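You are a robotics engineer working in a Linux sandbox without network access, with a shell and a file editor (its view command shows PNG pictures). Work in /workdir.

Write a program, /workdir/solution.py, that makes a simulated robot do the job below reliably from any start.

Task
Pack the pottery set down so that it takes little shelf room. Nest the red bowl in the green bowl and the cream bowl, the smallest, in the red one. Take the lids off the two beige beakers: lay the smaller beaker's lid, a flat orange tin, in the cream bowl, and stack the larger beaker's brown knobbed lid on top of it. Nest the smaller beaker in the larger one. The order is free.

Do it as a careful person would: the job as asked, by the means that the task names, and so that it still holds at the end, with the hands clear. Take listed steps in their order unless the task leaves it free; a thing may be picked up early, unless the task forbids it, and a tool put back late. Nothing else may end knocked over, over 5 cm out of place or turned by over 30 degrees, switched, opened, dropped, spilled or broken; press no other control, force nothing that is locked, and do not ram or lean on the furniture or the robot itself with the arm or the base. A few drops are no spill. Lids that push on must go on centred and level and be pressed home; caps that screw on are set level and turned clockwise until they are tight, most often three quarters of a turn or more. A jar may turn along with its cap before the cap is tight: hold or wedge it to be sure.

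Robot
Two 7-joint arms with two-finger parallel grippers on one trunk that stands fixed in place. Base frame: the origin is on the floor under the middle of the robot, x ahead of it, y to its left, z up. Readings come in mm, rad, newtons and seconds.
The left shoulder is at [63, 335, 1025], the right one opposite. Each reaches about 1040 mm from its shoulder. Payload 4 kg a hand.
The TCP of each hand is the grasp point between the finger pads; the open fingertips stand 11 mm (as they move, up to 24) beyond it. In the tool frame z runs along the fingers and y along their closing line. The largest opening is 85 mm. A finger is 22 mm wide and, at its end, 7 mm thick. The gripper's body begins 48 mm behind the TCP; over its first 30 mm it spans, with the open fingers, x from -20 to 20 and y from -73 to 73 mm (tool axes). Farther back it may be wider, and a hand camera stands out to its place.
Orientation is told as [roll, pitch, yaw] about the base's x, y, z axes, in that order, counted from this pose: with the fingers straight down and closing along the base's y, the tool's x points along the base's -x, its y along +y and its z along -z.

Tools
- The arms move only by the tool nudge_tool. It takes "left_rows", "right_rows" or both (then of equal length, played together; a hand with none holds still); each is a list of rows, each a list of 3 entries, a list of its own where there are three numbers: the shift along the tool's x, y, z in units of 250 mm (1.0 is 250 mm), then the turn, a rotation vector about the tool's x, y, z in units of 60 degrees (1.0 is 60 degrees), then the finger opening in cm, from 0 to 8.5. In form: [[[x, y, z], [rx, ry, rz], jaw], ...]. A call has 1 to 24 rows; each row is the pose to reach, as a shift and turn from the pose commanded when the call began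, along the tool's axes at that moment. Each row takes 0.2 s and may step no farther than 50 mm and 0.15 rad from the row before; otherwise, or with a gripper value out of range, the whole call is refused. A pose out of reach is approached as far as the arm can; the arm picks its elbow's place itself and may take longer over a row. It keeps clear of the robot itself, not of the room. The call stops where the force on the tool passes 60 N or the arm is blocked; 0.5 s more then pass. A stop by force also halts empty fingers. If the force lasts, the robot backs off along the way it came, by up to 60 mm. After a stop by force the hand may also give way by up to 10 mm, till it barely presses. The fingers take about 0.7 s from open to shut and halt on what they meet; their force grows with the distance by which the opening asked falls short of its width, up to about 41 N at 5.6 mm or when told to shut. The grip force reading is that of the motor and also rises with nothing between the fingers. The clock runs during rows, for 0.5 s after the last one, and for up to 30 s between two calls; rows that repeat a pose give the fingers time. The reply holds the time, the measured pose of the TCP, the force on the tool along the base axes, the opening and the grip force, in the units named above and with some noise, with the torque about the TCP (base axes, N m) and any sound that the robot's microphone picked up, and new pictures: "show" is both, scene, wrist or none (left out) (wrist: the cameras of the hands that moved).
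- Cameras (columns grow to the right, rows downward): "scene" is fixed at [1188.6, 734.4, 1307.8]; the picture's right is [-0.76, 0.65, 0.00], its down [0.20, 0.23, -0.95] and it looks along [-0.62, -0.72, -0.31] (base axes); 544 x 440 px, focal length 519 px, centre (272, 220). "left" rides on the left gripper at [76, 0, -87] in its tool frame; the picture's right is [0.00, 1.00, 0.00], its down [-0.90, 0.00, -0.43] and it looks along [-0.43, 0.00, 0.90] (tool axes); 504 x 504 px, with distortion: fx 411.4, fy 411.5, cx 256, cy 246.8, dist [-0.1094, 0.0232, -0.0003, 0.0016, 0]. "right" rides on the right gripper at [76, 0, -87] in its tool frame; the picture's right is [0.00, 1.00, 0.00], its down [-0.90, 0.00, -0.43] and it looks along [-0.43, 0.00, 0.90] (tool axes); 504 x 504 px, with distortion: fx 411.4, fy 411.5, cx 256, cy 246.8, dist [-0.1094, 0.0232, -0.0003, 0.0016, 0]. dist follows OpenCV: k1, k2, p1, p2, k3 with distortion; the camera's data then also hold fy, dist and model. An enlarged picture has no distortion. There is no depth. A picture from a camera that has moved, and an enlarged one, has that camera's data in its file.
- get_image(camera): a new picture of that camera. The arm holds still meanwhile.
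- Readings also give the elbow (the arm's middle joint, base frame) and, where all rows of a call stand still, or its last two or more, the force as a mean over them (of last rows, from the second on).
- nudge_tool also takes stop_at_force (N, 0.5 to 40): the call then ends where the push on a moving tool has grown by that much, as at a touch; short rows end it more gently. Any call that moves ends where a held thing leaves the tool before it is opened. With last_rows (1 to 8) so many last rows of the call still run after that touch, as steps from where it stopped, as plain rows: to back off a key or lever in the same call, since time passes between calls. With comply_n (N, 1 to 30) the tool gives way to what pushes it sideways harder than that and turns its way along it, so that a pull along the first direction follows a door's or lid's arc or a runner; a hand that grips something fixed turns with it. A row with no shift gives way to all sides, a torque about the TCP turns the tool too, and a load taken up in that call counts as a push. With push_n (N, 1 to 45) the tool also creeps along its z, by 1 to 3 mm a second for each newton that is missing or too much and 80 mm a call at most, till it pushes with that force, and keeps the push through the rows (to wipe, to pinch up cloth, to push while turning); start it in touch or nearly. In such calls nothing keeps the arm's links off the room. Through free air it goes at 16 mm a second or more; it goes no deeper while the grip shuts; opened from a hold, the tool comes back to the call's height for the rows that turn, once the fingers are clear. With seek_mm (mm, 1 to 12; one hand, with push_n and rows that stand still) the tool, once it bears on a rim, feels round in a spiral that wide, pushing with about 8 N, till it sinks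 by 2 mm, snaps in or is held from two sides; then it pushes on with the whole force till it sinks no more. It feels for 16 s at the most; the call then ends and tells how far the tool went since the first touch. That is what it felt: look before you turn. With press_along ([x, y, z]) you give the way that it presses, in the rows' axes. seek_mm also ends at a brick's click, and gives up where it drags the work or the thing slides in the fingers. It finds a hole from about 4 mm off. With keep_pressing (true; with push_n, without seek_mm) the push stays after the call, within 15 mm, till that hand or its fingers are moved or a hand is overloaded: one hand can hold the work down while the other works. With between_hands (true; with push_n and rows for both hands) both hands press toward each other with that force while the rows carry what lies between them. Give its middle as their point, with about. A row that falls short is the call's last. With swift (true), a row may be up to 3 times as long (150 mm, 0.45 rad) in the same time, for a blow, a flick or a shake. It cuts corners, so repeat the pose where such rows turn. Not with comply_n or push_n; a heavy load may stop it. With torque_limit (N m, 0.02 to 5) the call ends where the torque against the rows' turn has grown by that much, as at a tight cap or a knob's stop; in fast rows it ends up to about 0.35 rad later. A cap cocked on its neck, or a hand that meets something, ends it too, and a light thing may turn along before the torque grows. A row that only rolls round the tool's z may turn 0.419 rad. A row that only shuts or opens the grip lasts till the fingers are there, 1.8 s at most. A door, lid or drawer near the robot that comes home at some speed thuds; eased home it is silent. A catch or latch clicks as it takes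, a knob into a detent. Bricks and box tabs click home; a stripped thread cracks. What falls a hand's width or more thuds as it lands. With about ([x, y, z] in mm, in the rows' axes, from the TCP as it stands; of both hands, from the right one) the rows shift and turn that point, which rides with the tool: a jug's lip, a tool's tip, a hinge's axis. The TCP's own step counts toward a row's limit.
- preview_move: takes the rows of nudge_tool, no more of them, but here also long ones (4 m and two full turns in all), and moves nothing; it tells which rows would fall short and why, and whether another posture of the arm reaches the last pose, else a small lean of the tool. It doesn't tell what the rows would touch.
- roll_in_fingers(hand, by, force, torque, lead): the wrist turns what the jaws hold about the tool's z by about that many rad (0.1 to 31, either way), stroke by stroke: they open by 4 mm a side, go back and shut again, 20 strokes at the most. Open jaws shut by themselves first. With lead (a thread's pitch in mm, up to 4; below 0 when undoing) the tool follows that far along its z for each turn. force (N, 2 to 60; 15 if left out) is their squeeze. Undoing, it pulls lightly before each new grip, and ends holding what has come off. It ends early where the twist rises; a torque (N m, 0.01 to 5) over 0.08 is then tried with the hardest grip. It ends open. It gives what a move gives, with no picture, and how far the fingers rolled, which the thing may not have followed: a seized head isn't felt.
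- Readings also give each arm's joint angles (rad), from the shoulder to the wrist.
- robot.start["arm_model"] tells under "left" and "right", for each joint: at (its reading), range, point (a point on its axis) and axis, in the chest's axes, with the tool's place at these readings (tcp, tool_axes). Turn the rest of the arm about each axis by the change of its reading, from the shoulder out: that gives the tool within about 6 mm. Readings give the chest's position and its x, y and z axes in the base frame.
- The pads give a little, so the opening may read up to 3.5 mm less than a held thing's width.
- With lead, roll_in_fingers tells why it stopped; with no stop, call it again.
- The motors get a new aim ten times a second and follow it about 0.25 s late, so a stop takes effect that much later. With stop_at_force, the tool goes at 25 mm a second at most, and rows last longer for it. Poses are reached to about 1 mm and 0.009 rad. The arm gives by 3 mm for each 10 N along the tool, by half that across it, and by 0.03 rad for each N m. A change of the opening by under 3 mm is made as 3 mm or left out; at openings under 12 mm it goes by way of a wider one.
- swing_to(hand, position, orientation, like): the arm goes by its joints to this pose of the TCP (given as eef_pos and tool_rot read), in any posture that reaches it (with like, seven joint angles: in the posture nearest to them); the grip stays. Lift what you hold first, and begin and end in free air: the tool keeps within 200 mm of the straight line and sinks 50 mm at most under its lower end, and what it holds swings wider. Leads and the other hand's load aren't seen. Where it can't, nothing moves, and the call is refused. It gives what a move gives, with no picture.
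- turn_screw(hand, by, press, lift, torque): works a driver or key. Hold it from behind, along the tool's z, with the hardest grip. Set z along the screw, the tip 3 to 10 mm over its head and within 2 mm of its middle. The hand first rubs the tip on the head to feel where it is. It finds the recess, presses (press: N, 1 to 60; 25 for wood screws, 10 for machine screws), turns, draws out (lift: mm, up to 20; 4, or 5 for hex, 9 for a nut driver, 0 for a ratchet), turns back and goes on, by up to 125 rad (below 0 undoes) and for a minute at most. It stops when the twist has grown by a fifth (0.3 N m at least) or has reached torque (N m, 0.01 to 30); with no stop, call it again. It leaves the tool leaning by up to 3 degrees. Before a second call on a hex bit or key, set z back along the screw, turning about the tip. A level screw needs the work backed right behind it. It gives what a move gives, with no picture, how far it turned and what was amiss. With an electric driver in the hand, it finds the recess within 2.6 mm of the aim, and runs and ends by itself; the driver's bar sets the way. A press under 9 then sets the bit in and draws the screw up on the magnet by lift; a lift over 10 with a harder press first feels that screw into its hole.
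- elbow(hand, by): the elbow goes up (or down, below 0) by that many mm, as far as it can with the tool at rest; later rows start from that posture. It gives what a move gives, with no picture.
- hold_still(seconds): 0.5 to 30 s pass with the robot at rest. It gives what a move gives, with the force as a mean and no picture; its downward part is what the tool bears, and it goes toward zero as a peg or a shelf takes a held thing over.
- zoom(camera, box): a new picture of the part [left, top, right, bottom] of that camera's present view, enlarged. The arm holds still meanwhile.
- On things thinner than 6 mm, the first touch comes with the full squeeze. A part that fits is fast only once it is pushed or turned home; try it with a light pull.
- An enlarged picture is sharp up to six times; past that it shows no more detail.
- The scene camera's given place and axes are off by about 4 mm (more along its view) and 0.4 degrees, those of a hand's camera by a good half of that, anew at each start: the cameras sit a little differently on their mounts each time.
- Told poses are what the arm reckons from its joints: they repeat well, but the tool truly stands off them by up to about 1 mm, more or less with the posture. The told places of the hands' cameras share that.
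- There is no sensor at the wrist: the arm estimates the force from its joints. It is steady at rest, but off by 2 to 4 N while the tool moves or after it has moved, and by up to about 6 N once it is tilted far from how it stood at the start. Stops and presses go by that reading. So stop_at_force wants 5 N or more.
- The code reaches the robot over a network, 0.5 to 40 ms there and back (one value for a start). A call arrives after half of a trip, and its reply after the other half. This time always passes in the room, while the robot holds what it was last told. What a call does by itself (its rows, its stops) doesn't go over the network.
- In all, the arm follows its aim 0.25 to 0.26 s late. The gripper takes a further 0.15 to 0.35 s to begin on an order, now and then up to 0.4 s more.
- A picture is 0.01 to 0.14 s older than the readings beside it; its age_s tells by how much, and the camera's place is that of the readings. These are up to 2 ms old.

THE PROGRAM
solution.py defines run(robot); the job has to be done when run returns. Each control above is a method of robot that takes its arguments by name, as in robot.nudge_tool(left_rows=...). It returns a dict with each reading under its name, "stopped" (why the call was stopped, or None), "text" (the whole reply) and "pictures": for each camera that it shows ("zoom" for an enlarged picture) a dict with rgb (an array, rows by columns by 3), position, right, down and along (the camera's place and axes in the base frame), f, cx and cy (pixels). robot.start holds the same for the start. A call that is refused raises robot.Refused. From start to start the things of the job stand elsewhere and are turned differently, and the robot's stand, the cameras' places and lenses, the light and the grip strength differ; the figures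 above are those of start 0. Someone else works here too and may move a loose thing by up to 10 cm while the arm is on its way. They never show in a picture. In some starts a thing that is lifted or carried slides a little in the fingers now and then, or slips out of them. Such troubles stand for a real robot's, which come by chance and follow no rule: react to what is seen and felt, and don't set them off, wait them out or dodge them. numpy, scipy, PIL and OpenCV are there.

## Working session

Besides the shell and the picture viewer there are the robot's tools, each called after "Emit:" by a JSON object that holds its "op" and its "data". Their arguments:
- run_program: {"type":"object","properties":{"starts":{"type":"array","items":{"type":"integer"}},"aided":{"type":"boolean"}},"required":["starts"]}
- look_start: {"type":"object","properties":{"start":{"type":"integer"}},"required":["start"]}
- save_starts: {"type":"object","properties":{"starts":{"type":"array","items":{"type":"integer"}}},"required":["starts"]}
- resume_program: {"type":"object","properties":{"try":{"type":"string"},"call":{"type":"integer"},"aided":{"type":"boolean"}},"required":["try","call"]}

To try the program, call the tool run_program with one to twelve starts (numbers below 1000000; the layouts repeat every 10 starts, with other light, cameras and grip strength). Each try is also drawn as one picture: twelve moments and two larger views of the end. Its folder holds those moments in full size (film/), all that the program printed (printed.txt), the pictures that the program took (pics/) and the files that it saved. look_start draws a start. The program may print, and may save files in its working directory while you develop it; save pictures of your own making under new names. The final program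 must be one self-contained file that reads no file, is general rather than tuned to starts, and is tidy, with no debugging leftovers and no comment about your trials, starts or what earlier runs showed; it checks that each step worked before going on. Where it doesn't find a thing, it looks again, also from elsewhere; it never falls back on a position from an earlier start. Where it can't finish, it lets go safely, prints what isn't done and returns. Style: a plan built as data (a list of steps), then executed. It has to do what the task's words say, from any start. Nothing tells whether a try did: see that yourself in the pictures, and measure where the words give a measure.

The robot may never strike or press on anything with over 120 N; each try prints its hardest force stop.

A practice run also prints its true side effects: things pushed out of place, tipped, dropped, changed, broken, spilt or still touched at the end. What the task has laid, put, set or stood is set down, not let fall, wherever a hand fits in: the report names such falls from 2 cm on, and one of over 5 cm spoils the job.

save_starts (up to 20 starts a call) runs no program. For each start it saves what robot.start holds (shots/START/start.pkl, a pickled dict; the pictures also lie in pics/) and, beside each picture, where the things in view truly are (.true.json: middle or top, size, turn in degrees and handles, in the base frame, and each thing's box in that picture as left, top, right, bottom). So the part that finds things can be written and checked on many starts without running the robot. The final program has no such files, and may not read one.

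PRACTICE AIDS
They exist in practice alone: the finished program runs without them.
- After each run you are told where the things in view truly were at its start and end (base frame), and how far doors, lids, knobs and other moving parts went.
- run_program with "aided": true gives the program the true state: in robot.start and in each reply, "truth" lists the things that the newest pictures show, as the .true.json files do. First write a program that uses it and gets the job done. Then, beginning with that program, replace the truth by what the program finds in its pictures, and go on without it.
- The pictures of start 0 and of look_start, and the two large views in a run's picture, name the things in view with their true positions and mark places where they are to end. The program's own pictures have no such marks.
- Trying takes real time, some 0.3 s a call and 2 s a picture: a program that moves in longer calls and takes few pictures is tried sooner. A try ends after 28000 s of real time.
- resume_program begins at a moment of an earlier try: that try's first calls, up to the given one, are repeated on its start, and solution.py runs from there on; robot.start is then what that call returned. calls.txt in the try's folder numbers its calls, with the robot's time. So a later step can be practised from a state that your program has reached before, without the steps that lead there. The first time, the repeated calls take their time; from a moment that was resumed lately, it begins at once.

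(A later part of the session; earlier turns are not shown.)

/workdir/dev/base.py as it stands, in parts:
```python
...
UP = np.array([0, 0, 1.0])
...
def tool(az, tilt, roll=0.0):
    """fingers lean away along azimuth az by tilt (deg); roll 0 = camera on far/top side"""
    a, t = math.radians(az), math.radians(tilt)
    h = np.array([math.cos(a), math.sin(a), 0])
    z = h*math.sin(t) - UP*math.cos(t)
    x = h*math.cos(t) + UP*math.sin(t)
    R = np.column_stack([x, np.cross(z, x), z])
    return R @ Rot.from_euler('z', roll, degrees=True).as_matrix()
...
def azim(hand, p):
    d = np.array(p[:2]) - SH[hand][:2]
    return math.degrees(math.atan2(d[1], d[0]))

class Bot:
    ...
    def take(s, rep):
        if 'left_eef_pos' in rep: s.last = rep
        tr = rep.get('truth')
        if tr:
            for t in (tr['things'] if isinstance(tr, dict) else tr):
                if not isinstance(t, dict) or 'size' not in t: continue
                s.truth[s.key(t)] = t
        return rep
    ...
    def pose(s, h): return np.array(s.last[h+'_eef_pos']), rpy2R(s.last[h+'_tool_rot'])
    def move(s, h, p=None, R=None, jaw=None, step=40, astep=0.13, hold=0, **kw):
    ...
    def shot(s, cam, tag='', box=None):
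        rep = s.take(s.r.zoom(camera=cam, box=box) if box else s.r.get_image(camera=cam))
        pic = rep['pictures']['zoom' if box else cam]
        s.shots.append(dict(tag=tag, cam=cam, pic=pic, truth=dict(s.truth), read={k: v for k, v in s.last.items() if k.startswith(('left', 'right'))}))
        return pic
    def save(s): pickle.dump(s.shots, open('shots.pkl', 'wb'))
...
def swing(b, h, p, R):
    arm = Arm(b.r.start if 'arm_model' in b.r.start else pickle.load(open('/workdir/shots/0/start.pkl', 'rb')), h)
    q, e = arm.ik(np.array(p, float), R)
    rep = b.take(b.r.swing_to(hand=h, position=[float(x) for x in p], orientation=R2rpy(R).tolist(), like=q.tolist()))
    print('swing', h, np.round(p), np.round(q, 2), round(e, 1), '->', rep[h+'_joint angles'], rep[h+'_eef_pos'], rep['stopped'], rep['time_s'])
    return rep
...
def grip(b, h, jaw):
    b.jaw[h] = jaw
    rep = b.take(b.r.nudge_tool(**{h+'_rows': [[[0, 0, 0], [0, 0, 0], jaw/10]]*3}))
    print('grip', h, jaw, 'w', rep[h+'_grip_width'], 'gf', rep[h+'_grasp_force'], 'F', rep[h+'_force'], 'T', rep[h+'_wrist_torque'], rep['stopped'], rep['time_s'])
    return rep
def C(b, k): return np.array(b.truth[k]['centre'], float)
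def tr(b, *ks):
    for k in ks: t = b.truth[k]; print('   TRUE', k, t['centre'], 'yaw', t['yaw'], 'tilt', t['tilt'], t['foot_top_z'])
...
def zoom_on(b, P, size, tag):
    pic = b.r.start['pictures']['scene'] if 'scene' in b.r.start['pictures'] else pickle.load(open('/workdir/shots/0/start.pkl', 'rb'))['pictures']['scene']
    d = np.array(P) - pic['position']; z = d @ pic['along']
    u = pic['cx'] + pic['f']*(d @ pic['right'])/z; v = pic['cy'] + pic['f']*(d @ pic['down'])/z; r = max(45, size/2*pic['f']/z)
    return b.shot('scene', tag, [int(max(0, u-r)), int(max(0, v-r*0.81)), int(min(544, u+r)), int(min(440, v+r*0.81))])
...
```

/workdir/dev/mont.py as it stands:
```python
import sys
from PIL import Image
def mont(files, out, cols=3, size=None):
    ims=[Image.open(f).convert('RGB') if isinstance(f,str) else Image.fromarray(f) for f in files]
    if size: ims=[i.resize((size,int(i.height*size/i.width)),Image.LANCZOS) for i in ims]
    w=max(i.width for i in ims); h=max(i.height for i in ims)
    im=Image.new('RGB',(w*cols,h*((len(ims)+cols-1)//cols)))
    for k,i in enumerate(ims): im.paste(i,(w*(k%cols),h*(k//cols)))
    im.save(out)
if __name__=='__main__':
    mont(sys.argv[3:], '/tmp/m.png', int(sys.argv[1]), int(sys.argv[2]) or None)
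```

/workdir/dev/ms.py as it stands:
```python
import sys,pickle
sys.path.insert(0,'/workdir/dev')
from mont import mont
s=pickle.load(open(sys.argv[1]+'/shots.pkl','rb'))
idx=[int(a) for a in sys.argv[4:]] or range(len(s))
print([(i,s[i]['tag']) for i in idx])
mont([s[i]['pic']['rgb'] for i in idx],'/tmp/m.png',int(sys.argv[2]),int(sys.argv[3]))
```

View /tmp/m.png

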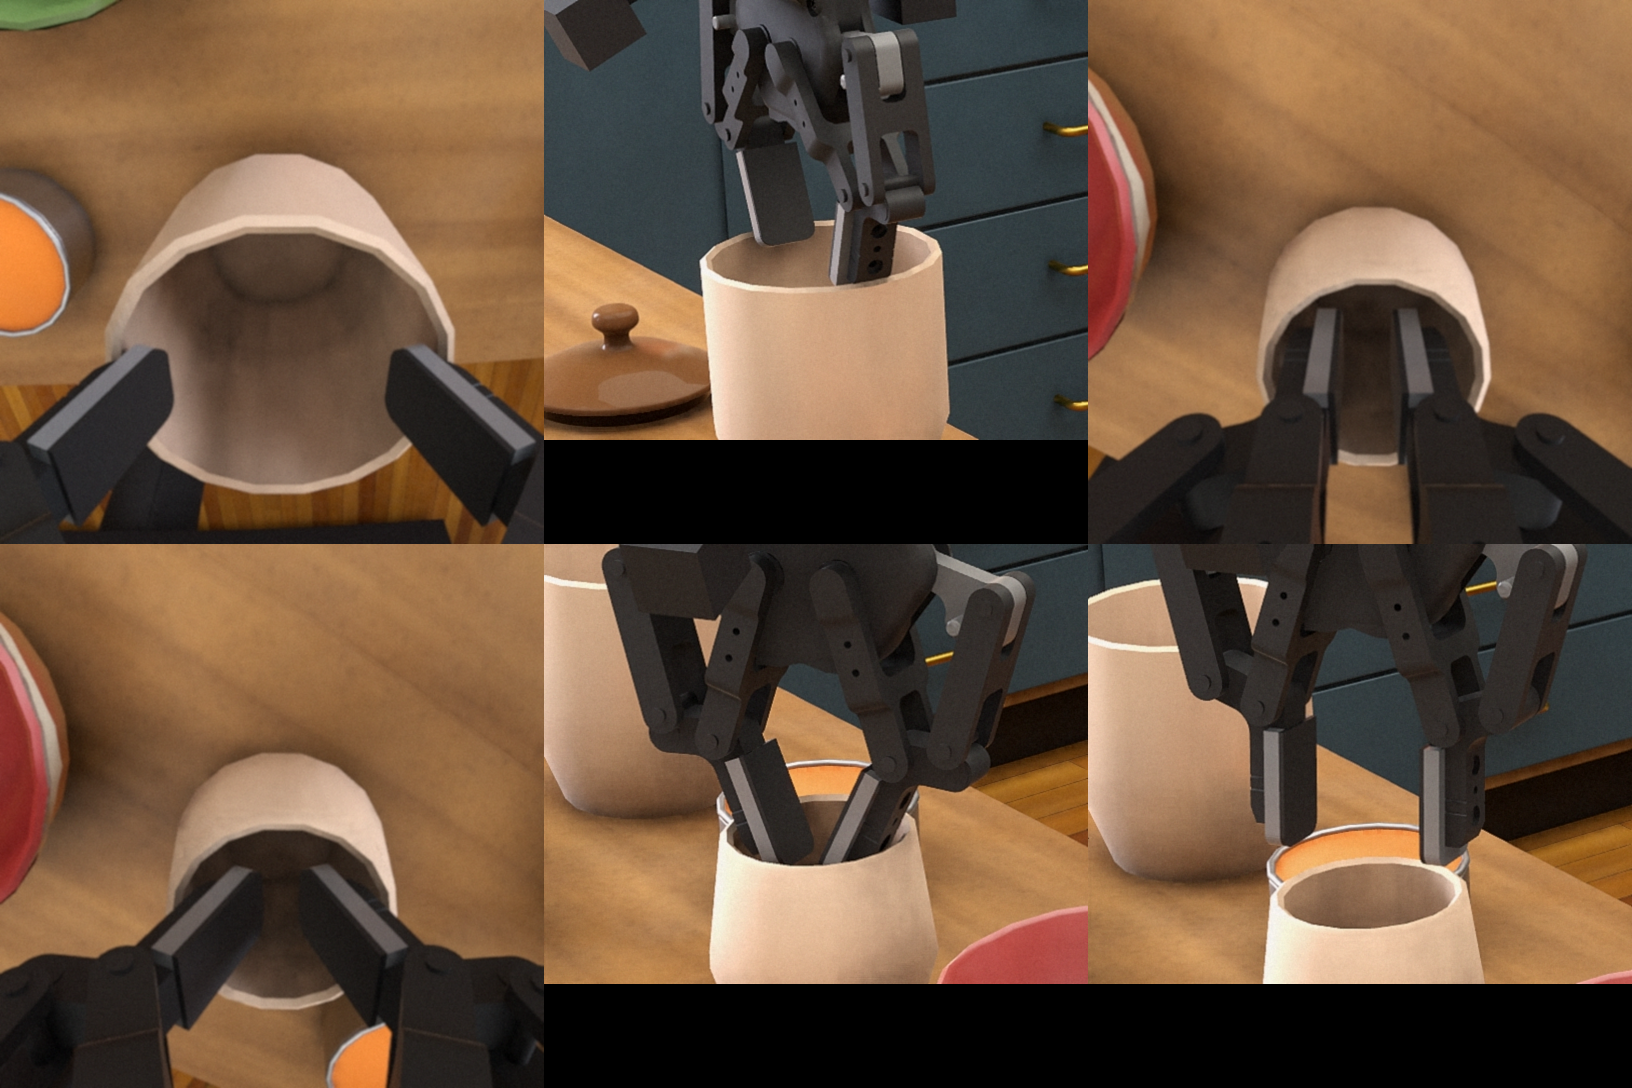

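```bash
cd /workdir/dev && tail -2 ../runs/006_start0/calls.txt; cat >> base.py <<'EOF'
def look(b, h, *ks):
    b.shot(h, ''); tr(b, *ks)
def padyaw(R): return math.degrees(math.atan2(R[1,1], R[0,1]))
EOF
cat > e6.py <<'EOF'

def run(robot):
    b = Bot(robot); h = 'right'
    S = np.array([723, -46, 920.]); R = tool(31, 8)
    b.move(h, S+[0, 0, 45], R, jaw=75)
    b.move(h, S+[0, 0, 11], R); grip(b, h, 0); look(b, h, 'small')
    b.move(h, S+[0, 0, 130], R); look(b, h, 'small'); zoom_on(b, S+[0, 0, 100], 160, 'held')
    L = np.array([663, -268, 944.])
    R = tool(23, 8)
    b.move(h, L+[0, 0, 110], R); look(b, h, 'small', 'large')
    off = C(b, 'small') - b.pose(h)[0]; L[:2] = C(b, 'large')[:2] - off[:2]
    b.move(h, L+[0, 0, 85], R); look(b, h, 'small', 'large')
    b.move(h, L+[0, 0, 15], R, stop_at_force=6, step=5); look(b, h, 'small', 'large'); zoom_on(b, L, 160, 'in')
    b.move(h, L+[0, 0, 75], R, step=10); look(b, h, 'small', 'large')
    R = tool(C(b,'large')[0]*0 + b.truth['large']['yaw']+60, 8)
    b.move(h, L+[0, 0, 75], R); look(b, h, 'small', 'large')
    b.move(h, L+[0, 0, 5], R, stop_at_force=6, step=5); look(b, h, 'small', 'large'); zoom_on(b, L, 160, 'in')
    grip(b, h, 62); look(b, h, 'small', 'large'); zoom_on(b, L, 160, 'in')
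    b.move(h, L+[0, 0, 100], R); look(b, h, 'small', 'large')
    b.move(h, L+[-50, 0, 150], tool(0, 20)); look(b, h, 'small', 'large')
    b.save()
EOF
cat base.py e6.py > ../solution.py
```

```text
125 162.5 s get_image
126 162.6 s zoom
```

Emit:
{"op": "resume_program", "data": {"try": "006_start0", "call": 126, "aided": true}}

```text
start 0: the program ran to its end; ended at 184 s after 28 calls; force stops 0; side effects: none; picture: runs/007_start0/film.png
truly, at the start (base frame, mm): stoneware bowl middle [641.0, 11.0, 878.0], turned 156.0 degrees; stoneware bowl middle [809.0, -210.0, 878.0], turned -13.0 degrees; stoneware bowl middle [689.0, 364.0, 878.0], turned 147.0 degrees; tin of encaustic wax middle [846.0, -31.0, 935.0], turned 38.0 degrees; teapot lid middle [656.0, -272.0, 964.0], turned -64.0 degrees; bisque beaker middle [846.0, -31.0, 885.0], turned 38.0 degrees; bisque beaker middle [656.0, -272.0, 897.0], turned -64.0 degrees
truly, at the end (base frame, mm): stoneware bowl middle [694.0, 81.0, 878.0], turned 152.0 degrees; stoneware bowl middle [809.0, -210.0, 878.0], turned -13.0 degrees; stoneware bowl middle [689.0, 364.0, 878.0], turned 147.0 degrees; tin of encaustic wax middle [660.0, -151.0, 865.0], turned 34.0 degrees; teapot lid middle [660.0, -450.0, 870.0], turned -81.0 degrees; bisque beaker middle [662.0, -268.0, 892.0], turned -7.0 degrees; bisque beaker middle [663.0, -268.0, 897.0], turned -67.0 degrees; rubber stamp middle [920.0, -130.0, 889.0], turned -90.0 degrees; gift tag middle [945.0, -250.0, 851.0], turned -95.0 degrees; gift tag middle [945.0, -325.0, 851.0], turned -90.0 degrees; gift tag middle [945.0, -400.0, 851.0], turned -85.0 degrees
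8.0, 897.0] yaw -67.0 tilt 0 [850.0, 944.0]
mv right to [ 663.7 -268.3 1029. ] err [-0.3  0.2  0.4] 0.3deg F [0.0, -0.7, -2.1] T [-0.06, 0.02, 0.04] w 54.8 gf 39.9 stop None t 171.7
   TRUE small [663.0, -268.0, 983.0] yaw 23.0 tilt 0 [947.0, 1018.0]
   TRUE large [663.0, -268.0, 897.0] yaw -67.0 tilt 0 [850.0, 944.0]
mv right to [ 663.7 -268.3  959. ] err [-0.2  0.8 39.9] 0.2deg F [-0.2, 0.4, 0.0] T [-0.03, 0.13, 0.26] w 54.8 gf 40.7 stop stopped in row 9 (right hand): the force on the tool changed by as much as was asked; the commanded pose now lies on the row's line, as far along as the tool got t 174.0
   TRUE small [663.0, -268.0, 952.0] yaw 23.0 tilt 0 [917.0, 987.0]
   TRUE large [663.0, -268.0, 897.0] yaw -67.0 tilt 0 [850.0, 944.0]
mv right to [ 663.7 -268.3 1019. ] err [ 0.3 -1.1  0.8] 0.4deg F [0.7, 0.2, -2.8] T [-0.07, 0.13, -0.06] w 54.8 gf 40.9 stop None t 175.2
   TRUE small [664.0, -270.0, 973.0] yaw 23.0 tilt 0 [938.0, 1008.0]
   TRUE large [663.0, -268.0, 897.0] yaw -67.0 tilt 0 [850.0, 944.0]
mv right to [ 663.7 -268.3 1019. ] err [ 0.3 -0.1 -1.7] 0.4deg F [0.6, 0.4, -3.1] T [-0.16, 0.09, 0.24] w 54.8 gf 40.8 stop None t 176.5
   TRUE small [663.0, -268.0, 971.0] yaw -7.0 tilt 1 [936.0, 1006.0]
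   TRUE large [663.0, -268.0, 897.0] yaw -67.0 tilt 0 [850.0, 944.0]
mv right to [ 663.7 -268.3  949. ] err [ 0.4  0.2 10.3] 0.3deg F [1.0, 0.7, 0.0] T [-0.11, 0.08, 0.38] w 54.8 gf 40.6 stop stopped in row 14 (right hand): the force on the tool changed by as much as was asked; the commanded pose now lies on the row's line, as far along as the tool got t 179.9
   TRUE small [664.0, -268.0, 913.0] yaw -7.0 tilt 0 [878.0, 948.0]
   TRUE large [663.0, -268.0, 897.0] yaw -67.0 tilt 0 [850.0, 944.0]
grip right 62 w 61.5 gf 0.0 F [0.8, -0.3, -2.5] T [-0.01, 0.19, 0.31] None 181.4
   TRUE small [662.0, -268.0, 892.0] yaw -7.0 tilt 1 [856.0, 928.0]
   TRUE large [663.0, -268.0, 897.0] yaw -67.0 tilt 0 [850.0, 944.0]
mv right to [ 663.7 -268.3 1044. ] err [-0.9 -0.4  0.6] 0.4deg F [0.5, -0.6, -0.8] T [-0.05, 0.15, 0.23] w 62.0 gf 0.1 stop None t 182.6
   TRUE small [662.0, -268.0, 892.0] yaw -7.0 tilt 1 [856.0, 928.0]
   TRUE large [663.0, -268.0, 897.0] yaw -67.0 tilt 0 [850.0, 944.0]
mv right to [ 613.7 -268.3 1094. ] err [ 1.4 -0.2 -0.5] 0.3deg F [-0.4, -0.3, -1.6] T [0.06, -0.08, 0.25] w 62.0 gf 0.2 stop None t 184.3
   TRUE small [662.0, -268.0, 892.0] yaw -7.0 tilt 1 [856.0, 928.0]
   TRUE large [663.0, -268.0, 897.0] yaw -67.0 tilt 0 [850.0, 944.0]
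```

```bash
cd /workdir/dev && cat >> base.py <<'EOF'
def tip(w): return -32.85 + math.sqrt(57.15**2 - (w/2-5.8)**2)
def pinch_pose(top, az, pitch, depth, w, xc=None):
    R = tool(az, pitch); xc = -min(7, pitch/3) if xc is None else xc
    return np.array(top) - depth*UP - tip(w)*R[:, 2] - xc*R[:, 0], R
def rim2(top, rad, az, side, pitch, depth, lean=15):
    R = tool(az, lean, 90*side); Rp = R @ Rot.from_euler('y', pitch, degrees=True).as_matrix()
    hz = np.array([math.cos(math.radians(az)), math.sin(math.radians(az)), 0])
    low = np.array(top) - hz*(rad-2.5) + R[:, 2]*depth
    xc = -min(7, pitch/3)
    return low - 24*Rp[:, 2] - xc*Rp[:, 0], Rp
EOF
cat > e7.py <<'EOF'

def run(robot):
    b = Bot(robot)
    swing(b, 'left', [500, 300, 1130], tool(49, 0))
    zoom_on(b, [500, 300, 1250], 380, 'hand a')
    b.move('left', [500, 300, 1130], tool(49-90, 0), jaw=30)
    zoom_on(b, [500, 300, 1250], 380, 'hand b')
    swing(b, 'right', [500, -300, 1150], tool(0, 20))
    for h, k, rad, dst, side, pitch, daz in (('right', 'red', 60, 'green', 1, 0, 0), ('left', 'cream', 55, 'red', 1, 38, 70)):
        for back in (120, 45):
            az = azim(h, C(b, k)) + daz*side
            p, R = rim2(C(b, k)+[0, 0, 28], rad, az, side, pitch, 13)
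            print(R[:, 2], R[:, 0], azim(h, C(b, k)))
            b.move(h, p - R[:, 2]*back, R, jaw=30); look(b, h, k)
        b.move(h, p, R, step=20); grip(b, h, 0); look(b, h, k)
        b.move(h, p+[0, 0, 130], R, step=20); look(b, h, k); zoom_on(b, C(b, k), 170, k)
        off = C(b, k) - b.pose(h)[0]
        D = C(b, dst); turn = Rot.from_euler('z', azim(h, D) - azim(h, C(b, k)), degrees=True).as_matrix()
        R = turn @ R; off = turn @ off
        b.move(h, D - off + [-60, 60, 100], R); look(b, h, dst, k)
        D = C(b, dst); b.move(h, D - off + [0, 0, 65], R); look(b, h, dst, k)
        b.move(h, D - off + [0, 0, 19], R, stop_at_force=6, step=10); look(b, h, dst, k); zoom_on(b, C(b, k), 170, k)
        grip(b, h, 20); look(b, h, dst, k)
        b.move(h, b.pose(h)[0] - R[:, 2]*80, R, step=20); look(b, h, dst, k)
        b.move(h, [500, -350 if h == 'right' else 400, 1150], tool(0, 20))
    h = 'right'
    for k, dst, pitch, depth, w, top, seat in (('tin', 'cream', 35, 10, 70, 15, -11+15), ('lid', 'tin', 25, 13, 20, 20, 35)):
        for back in (120, 45):
            p, R = pinch_pose(C(b, k)+[0, 0, top], azim(h, C(b, k)), pitch, depth, w)
            b.move(h, p - R[:, 2]*back, R, jaw=85 if k == 'tin' else 45); look(b, h, k)
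        b.move(h, p, R, step=20); grip(b, h, 0); look(b, h, k)
        b.move(h, p+[0, 0, 60], R, step=20); look(b, h, k)
        off = C(b, k) - b.pose(h)[0]
        D = C(b, dst); turn = Rot.from_euler('z', azim(h, D) - azim(h, C(b, k)), degrees=True).as_matrix()
        R = turn @ R; off = turn @ off
        b.move(h, D - off + [-70, 0, 110], R); look(b, h, dst, k)
        D = C(b, dst); b.move(h, D - off + [0, 0, seat+45], R); look(b, h, dst, k)
        b.move(h, D - off + [0, 0, seat-8], R, stop_at_force=6, step=5); look(b, h, dst, k); zoom_on(b, C(b, k), 170, k)
        grip(b, h, w+6); look(b, h, dst, k)
        b.move(h, b.pose(h)[0] - R[:, 2]*80+[0,0,20], R, step=20); look(b, h, dst, k, 'green')
        b.move(h, [600, -250, 1100], tool(0, 20))
    b.save()
EOF
cat base.py e7.py > ../solution.py
```

```text
(no output)
```

Emit:
{"op": "run_program", "data": {"starts": [0], "aided": true}}

```text
start 0: the program ran to its end; ended at 107 s after 91 calls; force stops 0; side effects: bowl bar broken; wax tin is still touched; picture: runs/008_start0/film.png
truly, at the start (base frame, mm): stoneware bowl middle [641.0, 11.0, 878.0], turned 156.0 degrees; stoneware bowl middle [809.0, -210.0, 878.0], turned -13.0 degrees; stoneware bowl middle [689.0, 364.0, 878.0], turned 147.0 degrees; tin of encaustic wax middle [846.0, -31.0, 935.0], turned 38.0 degrees; teapot lid middle [656.0, -272.0, 964.0], turned -64.0 degrees; bisque beaker middle [846.0, -31.0, 885.0], turned 38.0 degrees; bisque beaker middle [656.0, -272.0, 897.0], turned -64.0 degrees
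truly, at the end (base frame, mm): stoneware bowl middle [808.0, -209.0, 884.0], turned 123.0 degrees; stoneware bowl middle [808.0, -209.0, 878.0], turned -12.0 degrees; tin of encaustic wax middle [600.0, -251.0, 1076.0], turned 11.0 degrees; teapot lid middle [652.0, -272.0, 964.0], turned -66.0 degrees; bisque beaker middle [846.0, -31.0, 885.0], turned 38.0 degrees; bisque beaker middle [657.0, -272.0, 897.0], turned -65.0 degrees; rubber stamp middle [920.0, -130.0, 889.0], turned -90.0 degrees; gift tag middle [945.0, -250.0, 851.0], turned -95.0 degrees; gift tag middle [945.0, -325.0, 851.0], turned -90.0 degrees
.7deg F [0.4, 0.4, -5.3] T [-0.11, -0.21, 0.23] w 72.0 gf 0.1 stop None t 91.1
mv right to [ 601.7 -277.8 1104.6] err [ 0.2 -0.   0.5] 0.7deg F [-1.1, -0.1, -1.9] T [-0.12, -0.12, 0.04] w 69.2 gf 38.5 stop None t 92.5
   TRUE lid [656.0, -271.0, 964.0] yaw -66.0 tilt 0 [944.0, 984.0]
mv right to [ 633.3 -273.5 1036.6] err [-0.1  0.7  0.6] 0.6deg F [-0.9, 0.5, -1.8] T [-0.39, -0.24, 0.07] w 69.2 gf 38.4 stop None t 93.4
   TRUE lid [656.0, -271.0, 964.0] yaw -66.0 tilt 0 [944.0, 984.0]
mv right to [ 652.2 -271.4  995.8] err [ 2.   0.2 25.4] 1.8deg F [-6.3, -1.1, 29.0] T [-0.22, -0.13, 0.24] w 68.8 gf 39.5 stop None t 94.6
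grip right 0 w 68.8 gf 38.3 F [-6.0, -1.3, 29.3] T [-0.19, -0.1, 0.2] None 95.7
   TRUE lid [657.0, -271.0, 964.0] yaw -66.0 tilt 0 [944.0, 984.0]
mv right to [ 652.2 -271.4 1055.8] err [ -1.9  -0.2 -25.8] 1.9deg F [-1.0, 0.5, -3.0] T [-0.24, -0.07, 0.27] w 68.8 gf 37.7 stop None t 96.6
   TRUE lid [652.0, -272.0, 964.0] yaw -66.0 tilt 0 [944.0, 984.0]
mv right to [ 578.3 -271.6 1184. ] err [ 0.3 -1.4  0. ] 0.3deg F [0.0, -1.4, -2.8] T [0.12, 0.04, 0.26] w 68.8 gf 37.4 stop None t 98.1
   TRUE tin [579.0, -273.0, 1162.0] yaw 18.0 tilt 1 [1146.0, 1178.0]
   TRUE lid [652.0, -272.0, 964.0] yaw -66.0 tilt 0 [944.0, 984.0]
mv right to [ 577.3 -272.6 1308. ] err [ 0.7  0.8 -0.1] 0.4deg F [-0.6, -0.6, -2.0] T [0.07, -0.23, 0.25] w 68.8 gf 37.8 stop None t 99.6
   TRUE tin [578.0, -272.0, 1286.0] yaw 18.0 tilt 1 [1270.0, 1302.0]
   TRUE lid [652.0, -272.0, 964.0] yaw -66.0 tilt 0 [944.0, 984.0]
mv right to [ 577.3 -272.6 1255. ] err [0.5 0.  0.5] 0.4deg F [-0.1, -0.1, -2.3] T [-0.02, -0.13, 0.27] w 68.8 gf 38.1 stop None t 102.3
   TRUE tin [579.0, -272.0, 1233.0] yaw 17.0 tilt 1 [1218.0, 1249.0]
   TRUE lid [652.0, -272.0, 964.0] yaw -66.0 tilt 0 [944.0, 984.0]
grip right 26 w 68.8 gf 38.1 F [0.0, -0.2, -2.5] T [-0.01, -0.12, 0.27] None 103.5
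   TRUE tin [579.0, -272.0, 1233.0] yaw 17.0 tilt 1 [1218.0, 1249.0]
   TRUE lid [652.0, -272.0, 964.0] yaw -66.0 tilt 0 [944.0, 984.0]
mv right to [ 544.3 -276.1 1348.1] err [-0.3  0.3 -0.9] 0.4deg F [0.6, -0.8, -2.8] T [0.23, 0.22, 0.34] w 68.8 gf 37.8 stop None t 105.0
   TRUE tin [544.0, -276.0, 1325.0] yaw 18.0 tilt 1 [1309.0, 1341.0]
   TRUE lid [652.0, -272.0, 964.0] yaw -66.0 tilt 0 [944.0, 984.0]
   TRUE green [808.0, -209.0, 878.0] yaw -12.0 tilt 0 [850.0, 906.0]
mv right to [ 600. -250. 1100.] err [ 1.1 -1.   0.9] 0.3deg F [-0.2, -0.7, -1.8] T [-0.02, 0.19, 0.28] w 68.5 gf 38.3 stop None t 106.9
```

```bash
cd /workdir/runs/008_start0; sed -n 5,100p printed.txt | sed 's/T \[[^]]*\]//' | cut -c1-230 | grep -v "^mv.*stop None" | head -64; python3 ../../dev/ms.py . 4 480 0 1 6 10 16 17 18 20
```

```text
   TRUE red [641.0, 11.0, 878.0] yaw 156.0 tilt 0 [850.0, 906.0]
[ 0.22207099  0.13293523 -0.96592583] [ 5.13622278e-01 -8.58016407e-01  5.74693726e-17] 30.905410544590907
   TRUE red [641.0, 11.0, 878.0] yaw 156.0 tilt 0 [850.0, 906.0]
grip right 0 w 4.8 gf 38.8 F [0.5, 0.4, 1.3]  None 28.6
   TRUE red [644.0, 4.0, 880.0] yaw 147.0 tilt 4 [847.0, 913.0]
   TRUE red [642.0, 3.0, 1008.0] yaw 146.0 tilt 4 [975.0, 1042.0]
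   TRUE green [809.0, -210.0, 878.0] yaw -13.0 tilt 0 [850.0, 906.0]
   TRUE red [750.0, -150.0, 979.0] yaw 126.0 tilt 4 [945.0, 1012.0]
   TRUE green [809.0, -210.0, 878.0] yaw -13.0 tilt 0 [850.0, 906.0]
   TRUE red [809.0, -210.0, 945.0] yaw 126.0 tilt 4 [911.0, 978.0]
   TRUE green [809.0, -210.0, 878.0] yaw -13.0 tilt 0 [850.0, 906.0]
   TRUE red [808.0, -210.0, 897.0] yaw 125.0 tilt 4 [864.0, 930.0]
grip right 20 w 20.0 gf 0.0 F [-0.5, 0.9, -1.5]  None 37.4
   TRUE green [808.0, -209.0, 878.0] yaw -12.0 tilt 0 [850.0, 906.0]
   TRUE red [808.0, -209.0, 884.0] yaw 123.0 tilt 0 [856.0, 912.0]
   TRUE green [808.0, -209.0, 878.0] yaw -12.0 tilt 0 [850.0, 906.0]
   TRUE red [808.0, -209.0, 884.0] yaw 123.0 tilt 0 [856.0, 912.0]
[ 0.64846915  0.01110436 -0.76115994] [ 0.70465516 -0.38705666  0.59468332] 2.6523809968543324
   TRUE cream [689.0, 364.0, 878.0] yaw 147.0 tilt 0 [850.0, 906.0]
[ 0.64846915  0.01110436 -0.76115994] [ 0.70465516 -0.38705666  0.59468332] 2.6523809968543324
   TRUE cream [689.0, 364.0, 878.0] yaw 147.0 tilt 0 [850.0, 906.0]
grip left 0 w 3.5 gf 36.7 F [0.8, 1.3, 0.7]  None 47.8
   TRUE cream [693.0, 361.0, 880.0] yaw 140.0 tilt 4 [847.0, 912.0]
mv left to [ 663.7  314.1 1045.9] err [ -0.5   0.6 -18.9] 0.2deg F [1.7, -0.5, 0.7]  w 0.0 gf 32.8 stop stopped in row 7 (left hand): the held thing left the tool; the commanded pose is now the measured one t 49.5
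   TRUE cream [671.0, 322.0, 878.0] yaw 143.0 tilt 0 [850.0, 906.0]
   TRUE red [808.0, -209.0, 884.0] yaw 123.0 tilt 0 [856.0, 912.0]
   TRUE cream [671.0, 322.0, 878.0] yaw 143.0 tilt 0 [850.0, 906.0]
   TRUE red [808.0, -209.0, 884.0] yaw 123.0 tilt 0 [856.0, 912.0]
   TRUE cream [671.0, 322.0, 878.0] yaw 143.0 tilt 0 [850.0, 906.0]
   TRUE red [808.0, -209.0, 884.0] yaw 123.0 tilt 0 [856.0, 912.0]
   TRUE cream [671.0, 322.0, 878.0] yaw 143.0 tilt 0 [850.0, 906.0]
grip left 20 w 20.0 gf 0.2 F [0.0, -1.7, 1.0]  None 57.8
   TRUE red [808.0, -209.0, 884.0] yaw 123.0 tilt 0 [856.0, 912.0]
   TRUE cream [671.0, 322.0, 878.0] yaw 143.0 tilt 0 [850.0, 906.0]
   TRUE red [808.0, -209.0, 884.0] yaw 123.0 tilt 0 [856.0, 912.0]
   TRUE cream [671.0, 322.0, 878.0] yaw 143.0 tilt 0 [850.0, 906.0]
   TRUE tin [846.0, -31.0, 935.0] yaw 38.0 tilt 0 [920.0, 950.0]
   TRUE tin [846.0, -31.0, 935.0] yaw 38.0 tilt 0 [920.0, 950.0]
grip right 0 w 69.5 gf 40.9 F [-0.3, -1.0, -1.4]  None 72.3
   TRUE tin [846.0, -31.0, 936.0] yaw 38.0 tilt 0 [921.0, 951.0]
   TRUE tin [846.0, -31.0, 995.0] yaw 38.0 tilt 0 [979.0, 1010.0]
   TRUE cream [671.0, 322.0, 878.0] yaw 143.0 tilt 0 [850.0, 906.0]
   TRUE tin [600.0, 320.0, 989.0] yaw 64.0 tilt 0 [973.0, 1004.0]
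   TRUE cream [671.0, 322.0, 878.0] yaw 143.0 tilt 0 [850.0, 906.0]
   TRUE tin [669.0, 322.0, 927.0] yaw 64.0 tilt 0 [911.0, 942.0]
mv right to [668.2 319.4 896.2] err [ 0.1  0.8 15.1] 0.5deg F [0.1, -0.6, -0.5]  w 69.5 gf 40.7 stop stopped in row 11 (right hand): the force on the tool changed by as much as was asked; the commanded pose now lies on the row's l
   TRUE cream [671.0, 322.0, 878.0] yaw 143.0 tilt 0 [850.0, 906.0]
   TRUE tin [671.0, 323.0, 889.0] yaw 64.0 tilt 1 [873.0, 904.0]
grip right 76 w 70.0 gf 0.1 F [-0.7, -1.8, -0.7]  None 86.2
   TRUE cream [671.0, 321.0, 878.0] yaw 143.0 tilt 0 [850.0, 906.0]
   TRUE tin [670.0, 322.0, 889.0] yaw 64.0 tilt 1 [873.0, 904.0]
   TRUE cream [640.0, 288.0, 963.0] yaw 142.0 tilt 0 [934.0, 991.0]
   TRUE tin [639.0, 288.0, 974.0] yaw 64.0 tilt 1 [958.0, 989.0]
   TRUE green [808.0, -209.0, 878.0] yaw -12.0 tilt 0 [850.0, 906.0]
   TRUE lid [656.0, -271.0, 964.0] yaw -66.0 tilt 0 [944.0, 984.0]
   TRUE lid [656.0, -271.0, 964.0] yaw -66.0 tilt 0 [944.0, 984.0]
grip right 0 w 68.8 gf 38.3 F [-6.0, -1.3, 29.3]  None 95.7
   TRUE lid [657.0, -271.0, 964.0] yaw -66.0 tilt 0 [944.0, 984.0]
   TRUE lid [652.0, -272.0, 964.0] yaw -66.0 tilt 0 [944.0, 984.0]
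   TRUE tin [579.0, -273.0, 1162.0] yaw 18.0 tilt 1 [1146.0, 1178.0]
   TRUE lid [652.0, -272.0, 964.0] yaw -66.0 tilt 0 [944.0, 984.0]
   TRUE tin [578.0, -272.0, 1286.0] yaw 18.0 tilt 1 [1270.0, 1302.0]
   TRUE lid [652.0, -272.0, 964.0] yaw -66.0 tilt 0 [944.0, 984.0]
   TRUE tin [579.0, -272.0, 1233.0] yaw 17.0 tilt 1 [1218.0, 1249.0]
[(0, 'hand a'), (1, 'hand b'), (6, 'red'), (10, 'red'), (16, ''), (17, 'cream'), (18, ''), (20, '')]
```

View /tmp/m.png

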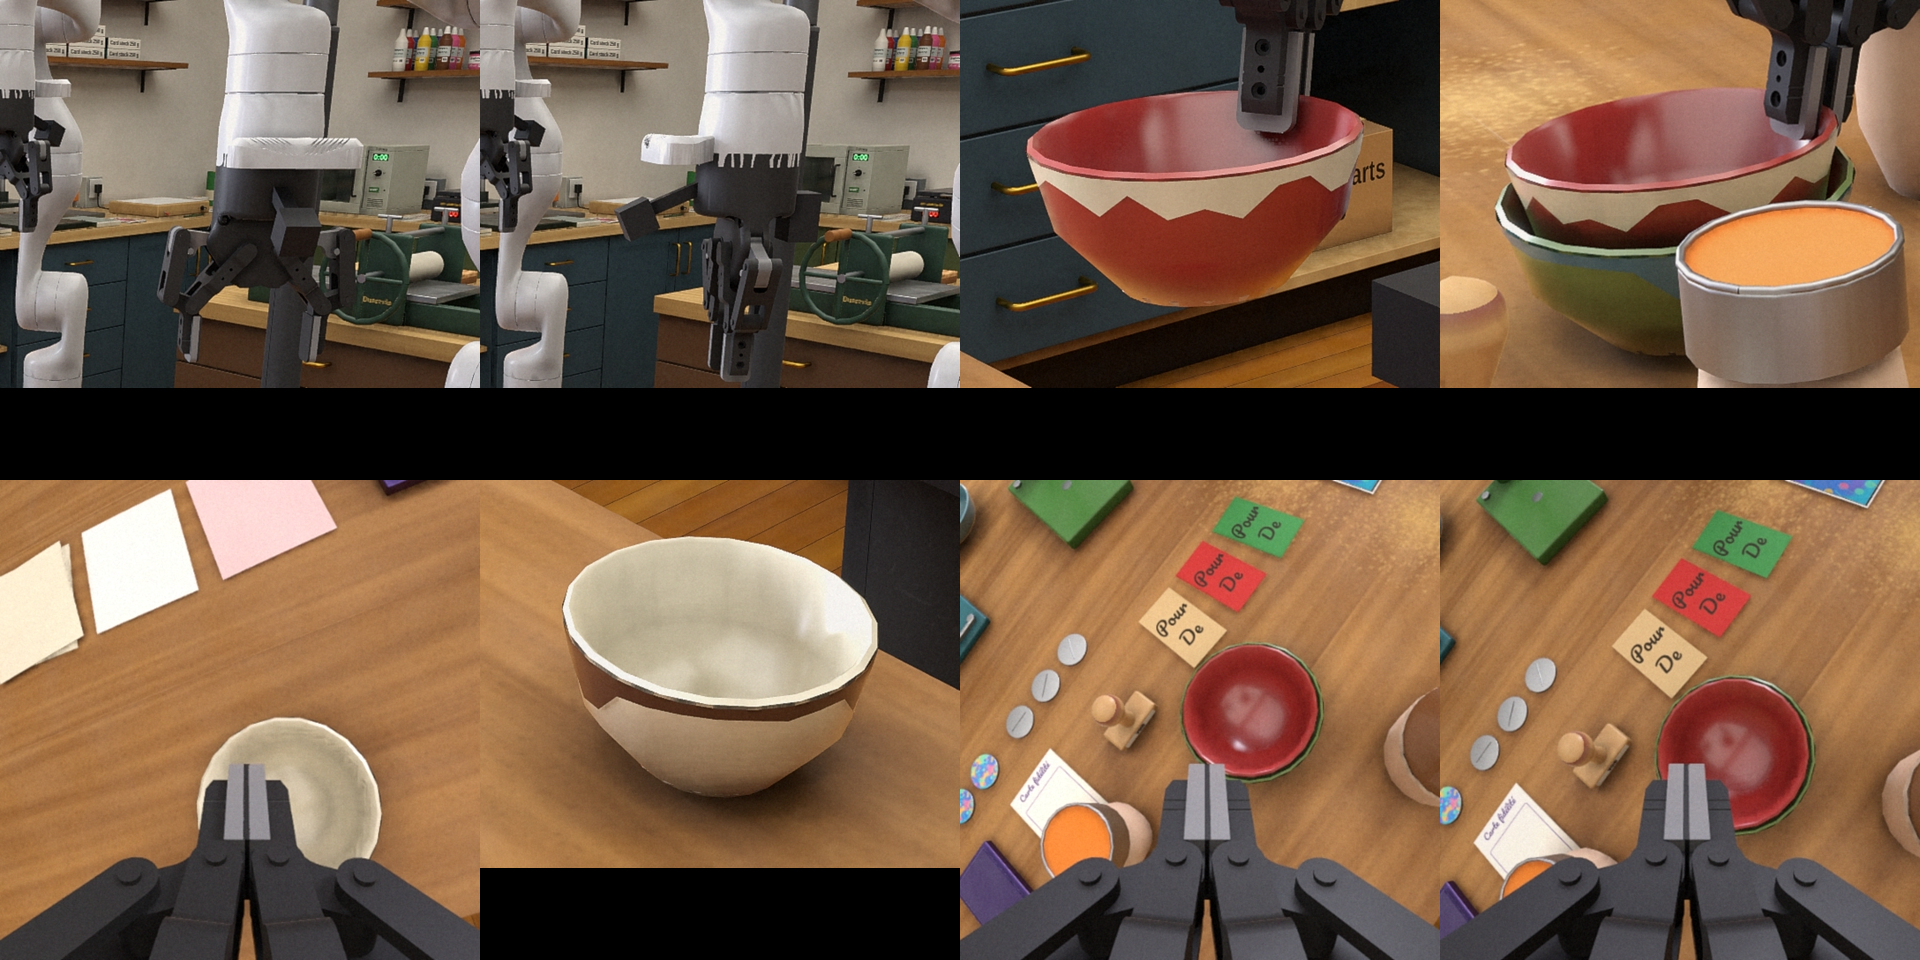

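```bash
cd /workdir/dev && cat > e8.py <<'EOF'

import builtins
def rel(b, h, k):
    b.take(b.r.get_image(camera=h)); p, R = b.pose(h); t = b.truth[k]
    return f"{np.round(R.T @ (np.array(t['centre'])-p), 0)} t{t['tilt']} z{t['foot_top_z'][0]-850:.0f} w{b.last[h+'_grip_width']}"
def run(robot):
    global print
    b = Bot(robot); say = builtins.print
    print = lambda *a: None
    swing(b, 'left', [500, 300, 1130], tool(0, 20))
    h = 'left'
    for k, rad, side, pitch, daz, depth, lean in (('cream', 55, 1, 0, 0, 13, 15), ('cream', 55, 1, 38, 70, 13, 15), ('cream', 55, 1, 0, 0, 18, 15), ('cream', 55, 1, 38, 70, 18, 15), ('cream', 55, 1, 0, 0, 10, 15), ('cream', 55, -1, 25, 55, 15, 15)):
        for back in (120, 45):
            az = azim(h, C(b, k)) + daz*side
            p, R = rim2(C(b, k)+[0, 0, 28], rad, az, side, pitch, depth, lean)
            b.move(h, p - R[:, 2]*back, R, jaw=30); b.take(b.r.get_image(camera=h))
        b.move(h, p, R, step=20); grip(b, h, 0)
        say(k, pitch, depth, 'gf', b.last[h+'_grasp_force'], rel(b, h, k), b.last['time_s'])
        for d in ([0, 0, 25], [0, 0, 45], [-40, 0, 45], [0, 0, 45], [0, 0, 45], [0, 0, 5]):
            rep = b.move(h, p+d, R, step=20)
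            say('    ', rel(b, h, k), rep['stopped'] or '')
            if rep['stopped']: break
        grip(b, h, 30); b.move(h, b.pose(h)[0] - R[:, 2]*100); b.take(b.r.get_image(camera=h))
EOF
cat base.py e8.py > ../solution.py
```

```text
(no output)
```

Emit:
{"op": "run_program", "data": {"starts": [0,2], "aided": true}}

```text
start 0: the program ran to its end; ended at 105 s after 133 calls; force stops 0; side effects: none; picture: runs/009_start0/film.png
truly, at the start (base frame, mm): stoneware bowl middle [641.0, 11.0, 878.0], turned 156.0 degrees; stoneware bowl middle [809.0, -210.0, 878.0], turned -13.0 degrees; stoneware bowl middle [689.0, 364.0, 878.0], turned 147.0 degrees; tin of encaustic wax middle [846.0, -31.0, 935.0], turned 38.0 degrees; teapot lid middle [656.0, -272.0, 964.0], turned -64.0 degrees; bisque beaker middle [846.0, -31.0, 885.0], turned 38.0 degrees; bisque beaker middle [656.0, -272.0, 897.0], turned -64.0 degrees
truly, at the end (base frame, mm): stoneware bowl middle [641.0, 11.0, 878.0], turned 156.0 degrees; stoneware bowl middle [809.0, -210.0, 878.0], turned -13.0 degrees; stoneware bowl middle [749.0, 360.0, 878.0], turned 164.0 degrees; tin of encaustic wax middle [846.0, -31.0, 935.0], turned 38.0 degrees; teapot lid middle [656.0, -272.0, 964.0], turned -64.0 degrees; bisque beaker middle [846.0, -31.0, 885.0], turned 38.0 degrees; bisque beaker middle [656.0, -272.0, 897.0], turned -64.0 degrees; blank card middle [935.0, 395.0, 851.0], turned -91.0 degrees; blank card middle [935.0, 270.0, 851.0], turned -88.0 degrees
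cream 0 13 gf 40.9 [ -5. -42.  50.] t2 z-1 w6.5 15.1
     [ -5. -42.  50.] t2 z24 w6.5 
     [ -5. -42.  51.] t3 z43 w6.5 
     [ -6. -42.  51.] t3 z41 w5.2 
     [ -6. -42.  51.] t4 z40 w5.2 
     [ -5. -42.  51.] t3 z41 w5.2 
     [ -6. -42.  50.] t4 z0 w5.2 
cream 38 13 gf 40.7 [-22. -44.  45.] t3 z-1 w8.0 30.5
     [-21. -43.  45.] t3 z22 w8.0 
     [-22. -43.  45.] t3 z44 w8.0 
     [-22. -43.  46.] t3 z43 w8.0 
     [-22. -43.  45.] t3 z43 w8.0 
     [-22. -44.  46.] t3 z43 w8.0 
     [-22. -44.  45.] t3 z4 w8.0 
cream 0 18 gf 36.7 [ -3. -43.  44.] t4 z-2 w3.5 45.9
     [ -2. -43.  44.] t3 z23 w3.5 
     [ -3. -43.  44.] t4 z43 w3.5 
     [ -3. -42.  44.] t4 z44 w3.5 
     [ -3. -42.  44.] t3 z42 w3.5 
     [ -3. -42.  44.] t4 z44 w3.5 
     [ -3. -42.  44.] t4 z4 w3.5 
cream 38 18 gf 41.1 [-20. -44.  39.] t4 z-2 w10.0 61.2
     [-21. -43.  39.] t4 z24 w10.0 
     [-21. -44.  39.] t4 z43 w10.0 
     [-21. -44.  40.] t4 z44 w10.0 
     [-20. -44.  40.] t3 z42 w10.0 
     [-20. -44.  39.] t4 z44 w10.0 
     [-20. -43.  39.] t4 z3 w10.0 
cream 0 10 gf 37.5 [  0. -42.  51.] t3 z-2 w3.5 77.1
     [  1. -43.  51.] t3 z23 w3.5 
     [  0. -42.  52.] t3 z44 w3.5 
     [  0. -42.  51.] t3 z44 w3.5 
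     [ -0. -42.  51.] t3 z43 w3.5 
     [  0. -42.  51.] t3 z43 w3.5 
     [  0. -42.  51.] t3 z5 w3.5 
cream 25 15 gf 33.0 [22. 89. 79.] t0 z0 w0.0 95.9
     [ 11.  83. 100.] t0 z0 w0.0 
     [  3.  77. 119.] t0 z0 w0.0 
     [ 30. 102. 137.] t0 z0 w0.0 
     [  3.  78. 118.] t0 z0 w0.0 
     [  3.  76. 119.] t0 z0 w0.0 
     [20. 88. 84.] t0 z0 w0.0

start 2: the program ran to its end; ended at 99 s after 133 calls; force stops 0; side effects: none; picture: runs/009_start2/film.png
truly, at the start (base frame, mm): stoneware bowl middle [656.0, 128.0, 878.0], turned 66.0 degrees; stoneware bowl middle [812.0, -158.0, 878.0], turned -6.0 degrees; stoneware bowl middle [625.0, 341.0, 878.0], turned 19.0 degrees; tin of encaustic wax middle [827.0, 78.0, 935.0], turned 121.0 degrees; teapot lid middle [798.0, -320.0, 964.0], turned -154.0 degrees; bisque beaker middle [827.0, 78.0, 885.0], turned 121.0 degrees; bisque beaker middle [798.0, -320.0, 897.0], turned -154.0 degrees
truly, at the end (base frame, mm): stoneware bowl middle [656.0, 128.0, 878.0], turned 66.0 degrees; stoneware bowl middle [812.0, -158.0, 878.0], turned -6.0 degrees; stoneware bowl middle [614.0, 343.0, 878.0], turned 20.0 degrees; tin of encaustic wax middle [827.0, 78.0, 935.0], turned 121.0 degrees; teapot lid middle [798.0, -320.0, 964.0], turned -154.0 degrees; bisque beaker middle [827.0, 78.0, 885.0], turned 121.0 degrees; bisque beaker middle [798.0, -320.0, 897.0], turned -154.0 degrees; blank card middle [935.0, 320.0, 851.0], turned -88.0 degrees; blank card middle [935.0, 445.0, 851.0], turned -91.0 degrees
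cream 0 13 gf 20.1 [ -2. -42.  50.] t3 z-3 w3.6 15.2
     [ -2. -42.  50.] t3 z23 w3.6 
     [ -2. -42.  50.] t3 z42 w3.6 
     [ -2. -42.  50.] t3 z43 w3.6 
     [ -2. -42.  51.] t3 z42 w3.6 
     [ -2. -42.  50.] t2 z43 w3.6 
     [ -2. -42.  50.] t2 z2 w3.6 
cream 38 13 gf 22.7 [-23. -44.  45.] t3 z-3 w8.7 29.6
     [-23. -44.  44.] t3 z24 w8.7 
     [-23. -44.  45.] t3 z43 w8.7 
     [-23. -44.  44.] t3 z42 w8.7 
     [-23. -44.  45.] t3 z43 w8.7 
     [-23. -44.  45.] t3 z43 w8.7 
     [-23. -44.  44.] t3 z4 w8.7 
cream 0 18 gf 19.6 [ -0. -42.  45.] t3 z-2 w3.6 44.6
     [  0. -43.  44.] t3 z23 w3.6 
     [  0. -42.  45.] t3 z44 w3.6 
     [ -0. -42.  45.] t3 z42 w3.6 
     [  0. -43.  45.] t3 z43 w3.6 
     [ -0. -43.  45.] t3 z43 w3.6 
     [  0. -43.  45.] t3 z3 w3.6 
cream 38 18 gf 22.6 [-21. -43.  39.] t3 z-3 w10.1 59.8
     [-20. -43.  39.] t4 z23 w10.1 
     [-20. -43.  39.] t3 z44 w10.1 
     [-21. -44.  39.] t3 z43 w10.1 
     [-20. -44.  40.] t3 z43 w10.1 
     [-21. -43.  40.] t4 z43 w10.1 
     [-21. -43.  40.] t3 z3 w10.1 
cream 0 10 gf 19.4 [  0. -42.  53.] t2 z-2 w3.6 75.2
     [  0. -42.  53.] t2 z23 w3.6 
     [ -0. -41.  54.] t2 z44 w3.6 
     [  0. -42.  53.] t2 z44 w3.6 
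     [ -0. -42.  54.] t2 z44 w3.6 
     [ -0. -42.  53.] t2 z44 w3.6 
     [ -0. -41.  53.] t2 z3 w3.6 
cream 25 15 gf 23.0 [-18.  42.  46.] t3 z-2 w6.8 91.5
     [-19.  39.  51.] t4 z16 w6.8 
     [-20.  39.  50.] t4 z36 w6.8 
     [-19.  38.  50.] t4 z35 w6.8 
     [-19.  38.  51.] t5 z34 w6.8 
     [-20.  38.  50.] t5 z35 w6.8 
     [-20.  39.  50.] t4 z-3 w6.8
```

```bash
cd /workdir/dev && grep -n "4[7-9]\.[0-9] s\|50\.[0-9] s" ../runs/008_start0/calls.txt; cat > e9.py <<'EOF'

def run(robot):
    robot.hold_still(seconds=1)
EOF
cat base.py e9.py > ../solution.py
```

```text
33:33 47.8 s nudge_tool
34:34 47.8 s get_image
35:35 49.5 s nudge_tool
36:36 49.5 s get_image
37:37 49.5 s zoom
```

Emit:
{"op": "resume_program", "data": {"try": "008_start0", "call": 42, "aided": true}}

```text
start 0: the program ran to its end; ended at 58 s after 1 calls; force stops 0; side effects: none; picture: runs/010_start0/film.png
truly, at the start (base frame, mm): stoneware bowl middle [641.0, 11.0, 878.0], turned 156.0 degrees; stoneware bowl middle [809.0, -210.0, 878.0], turned -13.0 degrees; stoneware bowl middle [689.0, 364.0, 878.0], turned 147.0 degrees; tin of encaustic wax middle [846.0, -31.0, 935.0], turned 38.0 degrees; teapot lid middle [656.0, -272.0, 964.0], turned -64.0 degrees; bisque beaker middle [846.0, -31.0, 885.0], turned 38.0 degrees; bisque beaker middle [656.0, -272.0, 897.0], turned -64.0 degrees
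truly, at the end (base frame, mm): stoneware bowl middle [808.0, -209.0, 884.0], turned 123.0 degrees; stoneware bowl middle [808.0, -209.0, 878.0], turned -12.0 degrees; stoneware bowl middle [671.0, 322.0, 878.0], turned 143.0 degrees; tin of encaustic wax middle [846.0, -31.0, 935.0], turned 38.0 degrees; teapot lid middle [656.0, -272.0, 964.0], turned -64.0 degrees; bisque beaker middle [846.0, -31.0, 885.0], turned 38.0 degrees; bisque beaker middle [656.0, -272.0, 897.0], turned -64.0 degrees; rubber stamp middle [920.0, -130.0, 889.0], turned -90.0 degrees; gift tag middle [945.0, -250.0, 851.0], turned -95.0 degrees; gift tag middle [945.0, -325.0, 851.0], turned -90.0 degrees; loyalty card middle [935.0, 0.0, 851.0], turned -90.0 degrees; gift tag middle [945.0, -400.0, 851.0], turned -85.0 degrees; badge back middle [1050.0, -152.0, 851.0], turned -30.0 degrees; badge back middle [1050.0, -96.0, 851.0], turned -60.0 degrees; badge back middle [1050.0, -40.0, 851.0], turned -90.0 degrees; ink pad middle [935.0, 130.0, 857.0], turned 0.0 degrees
```

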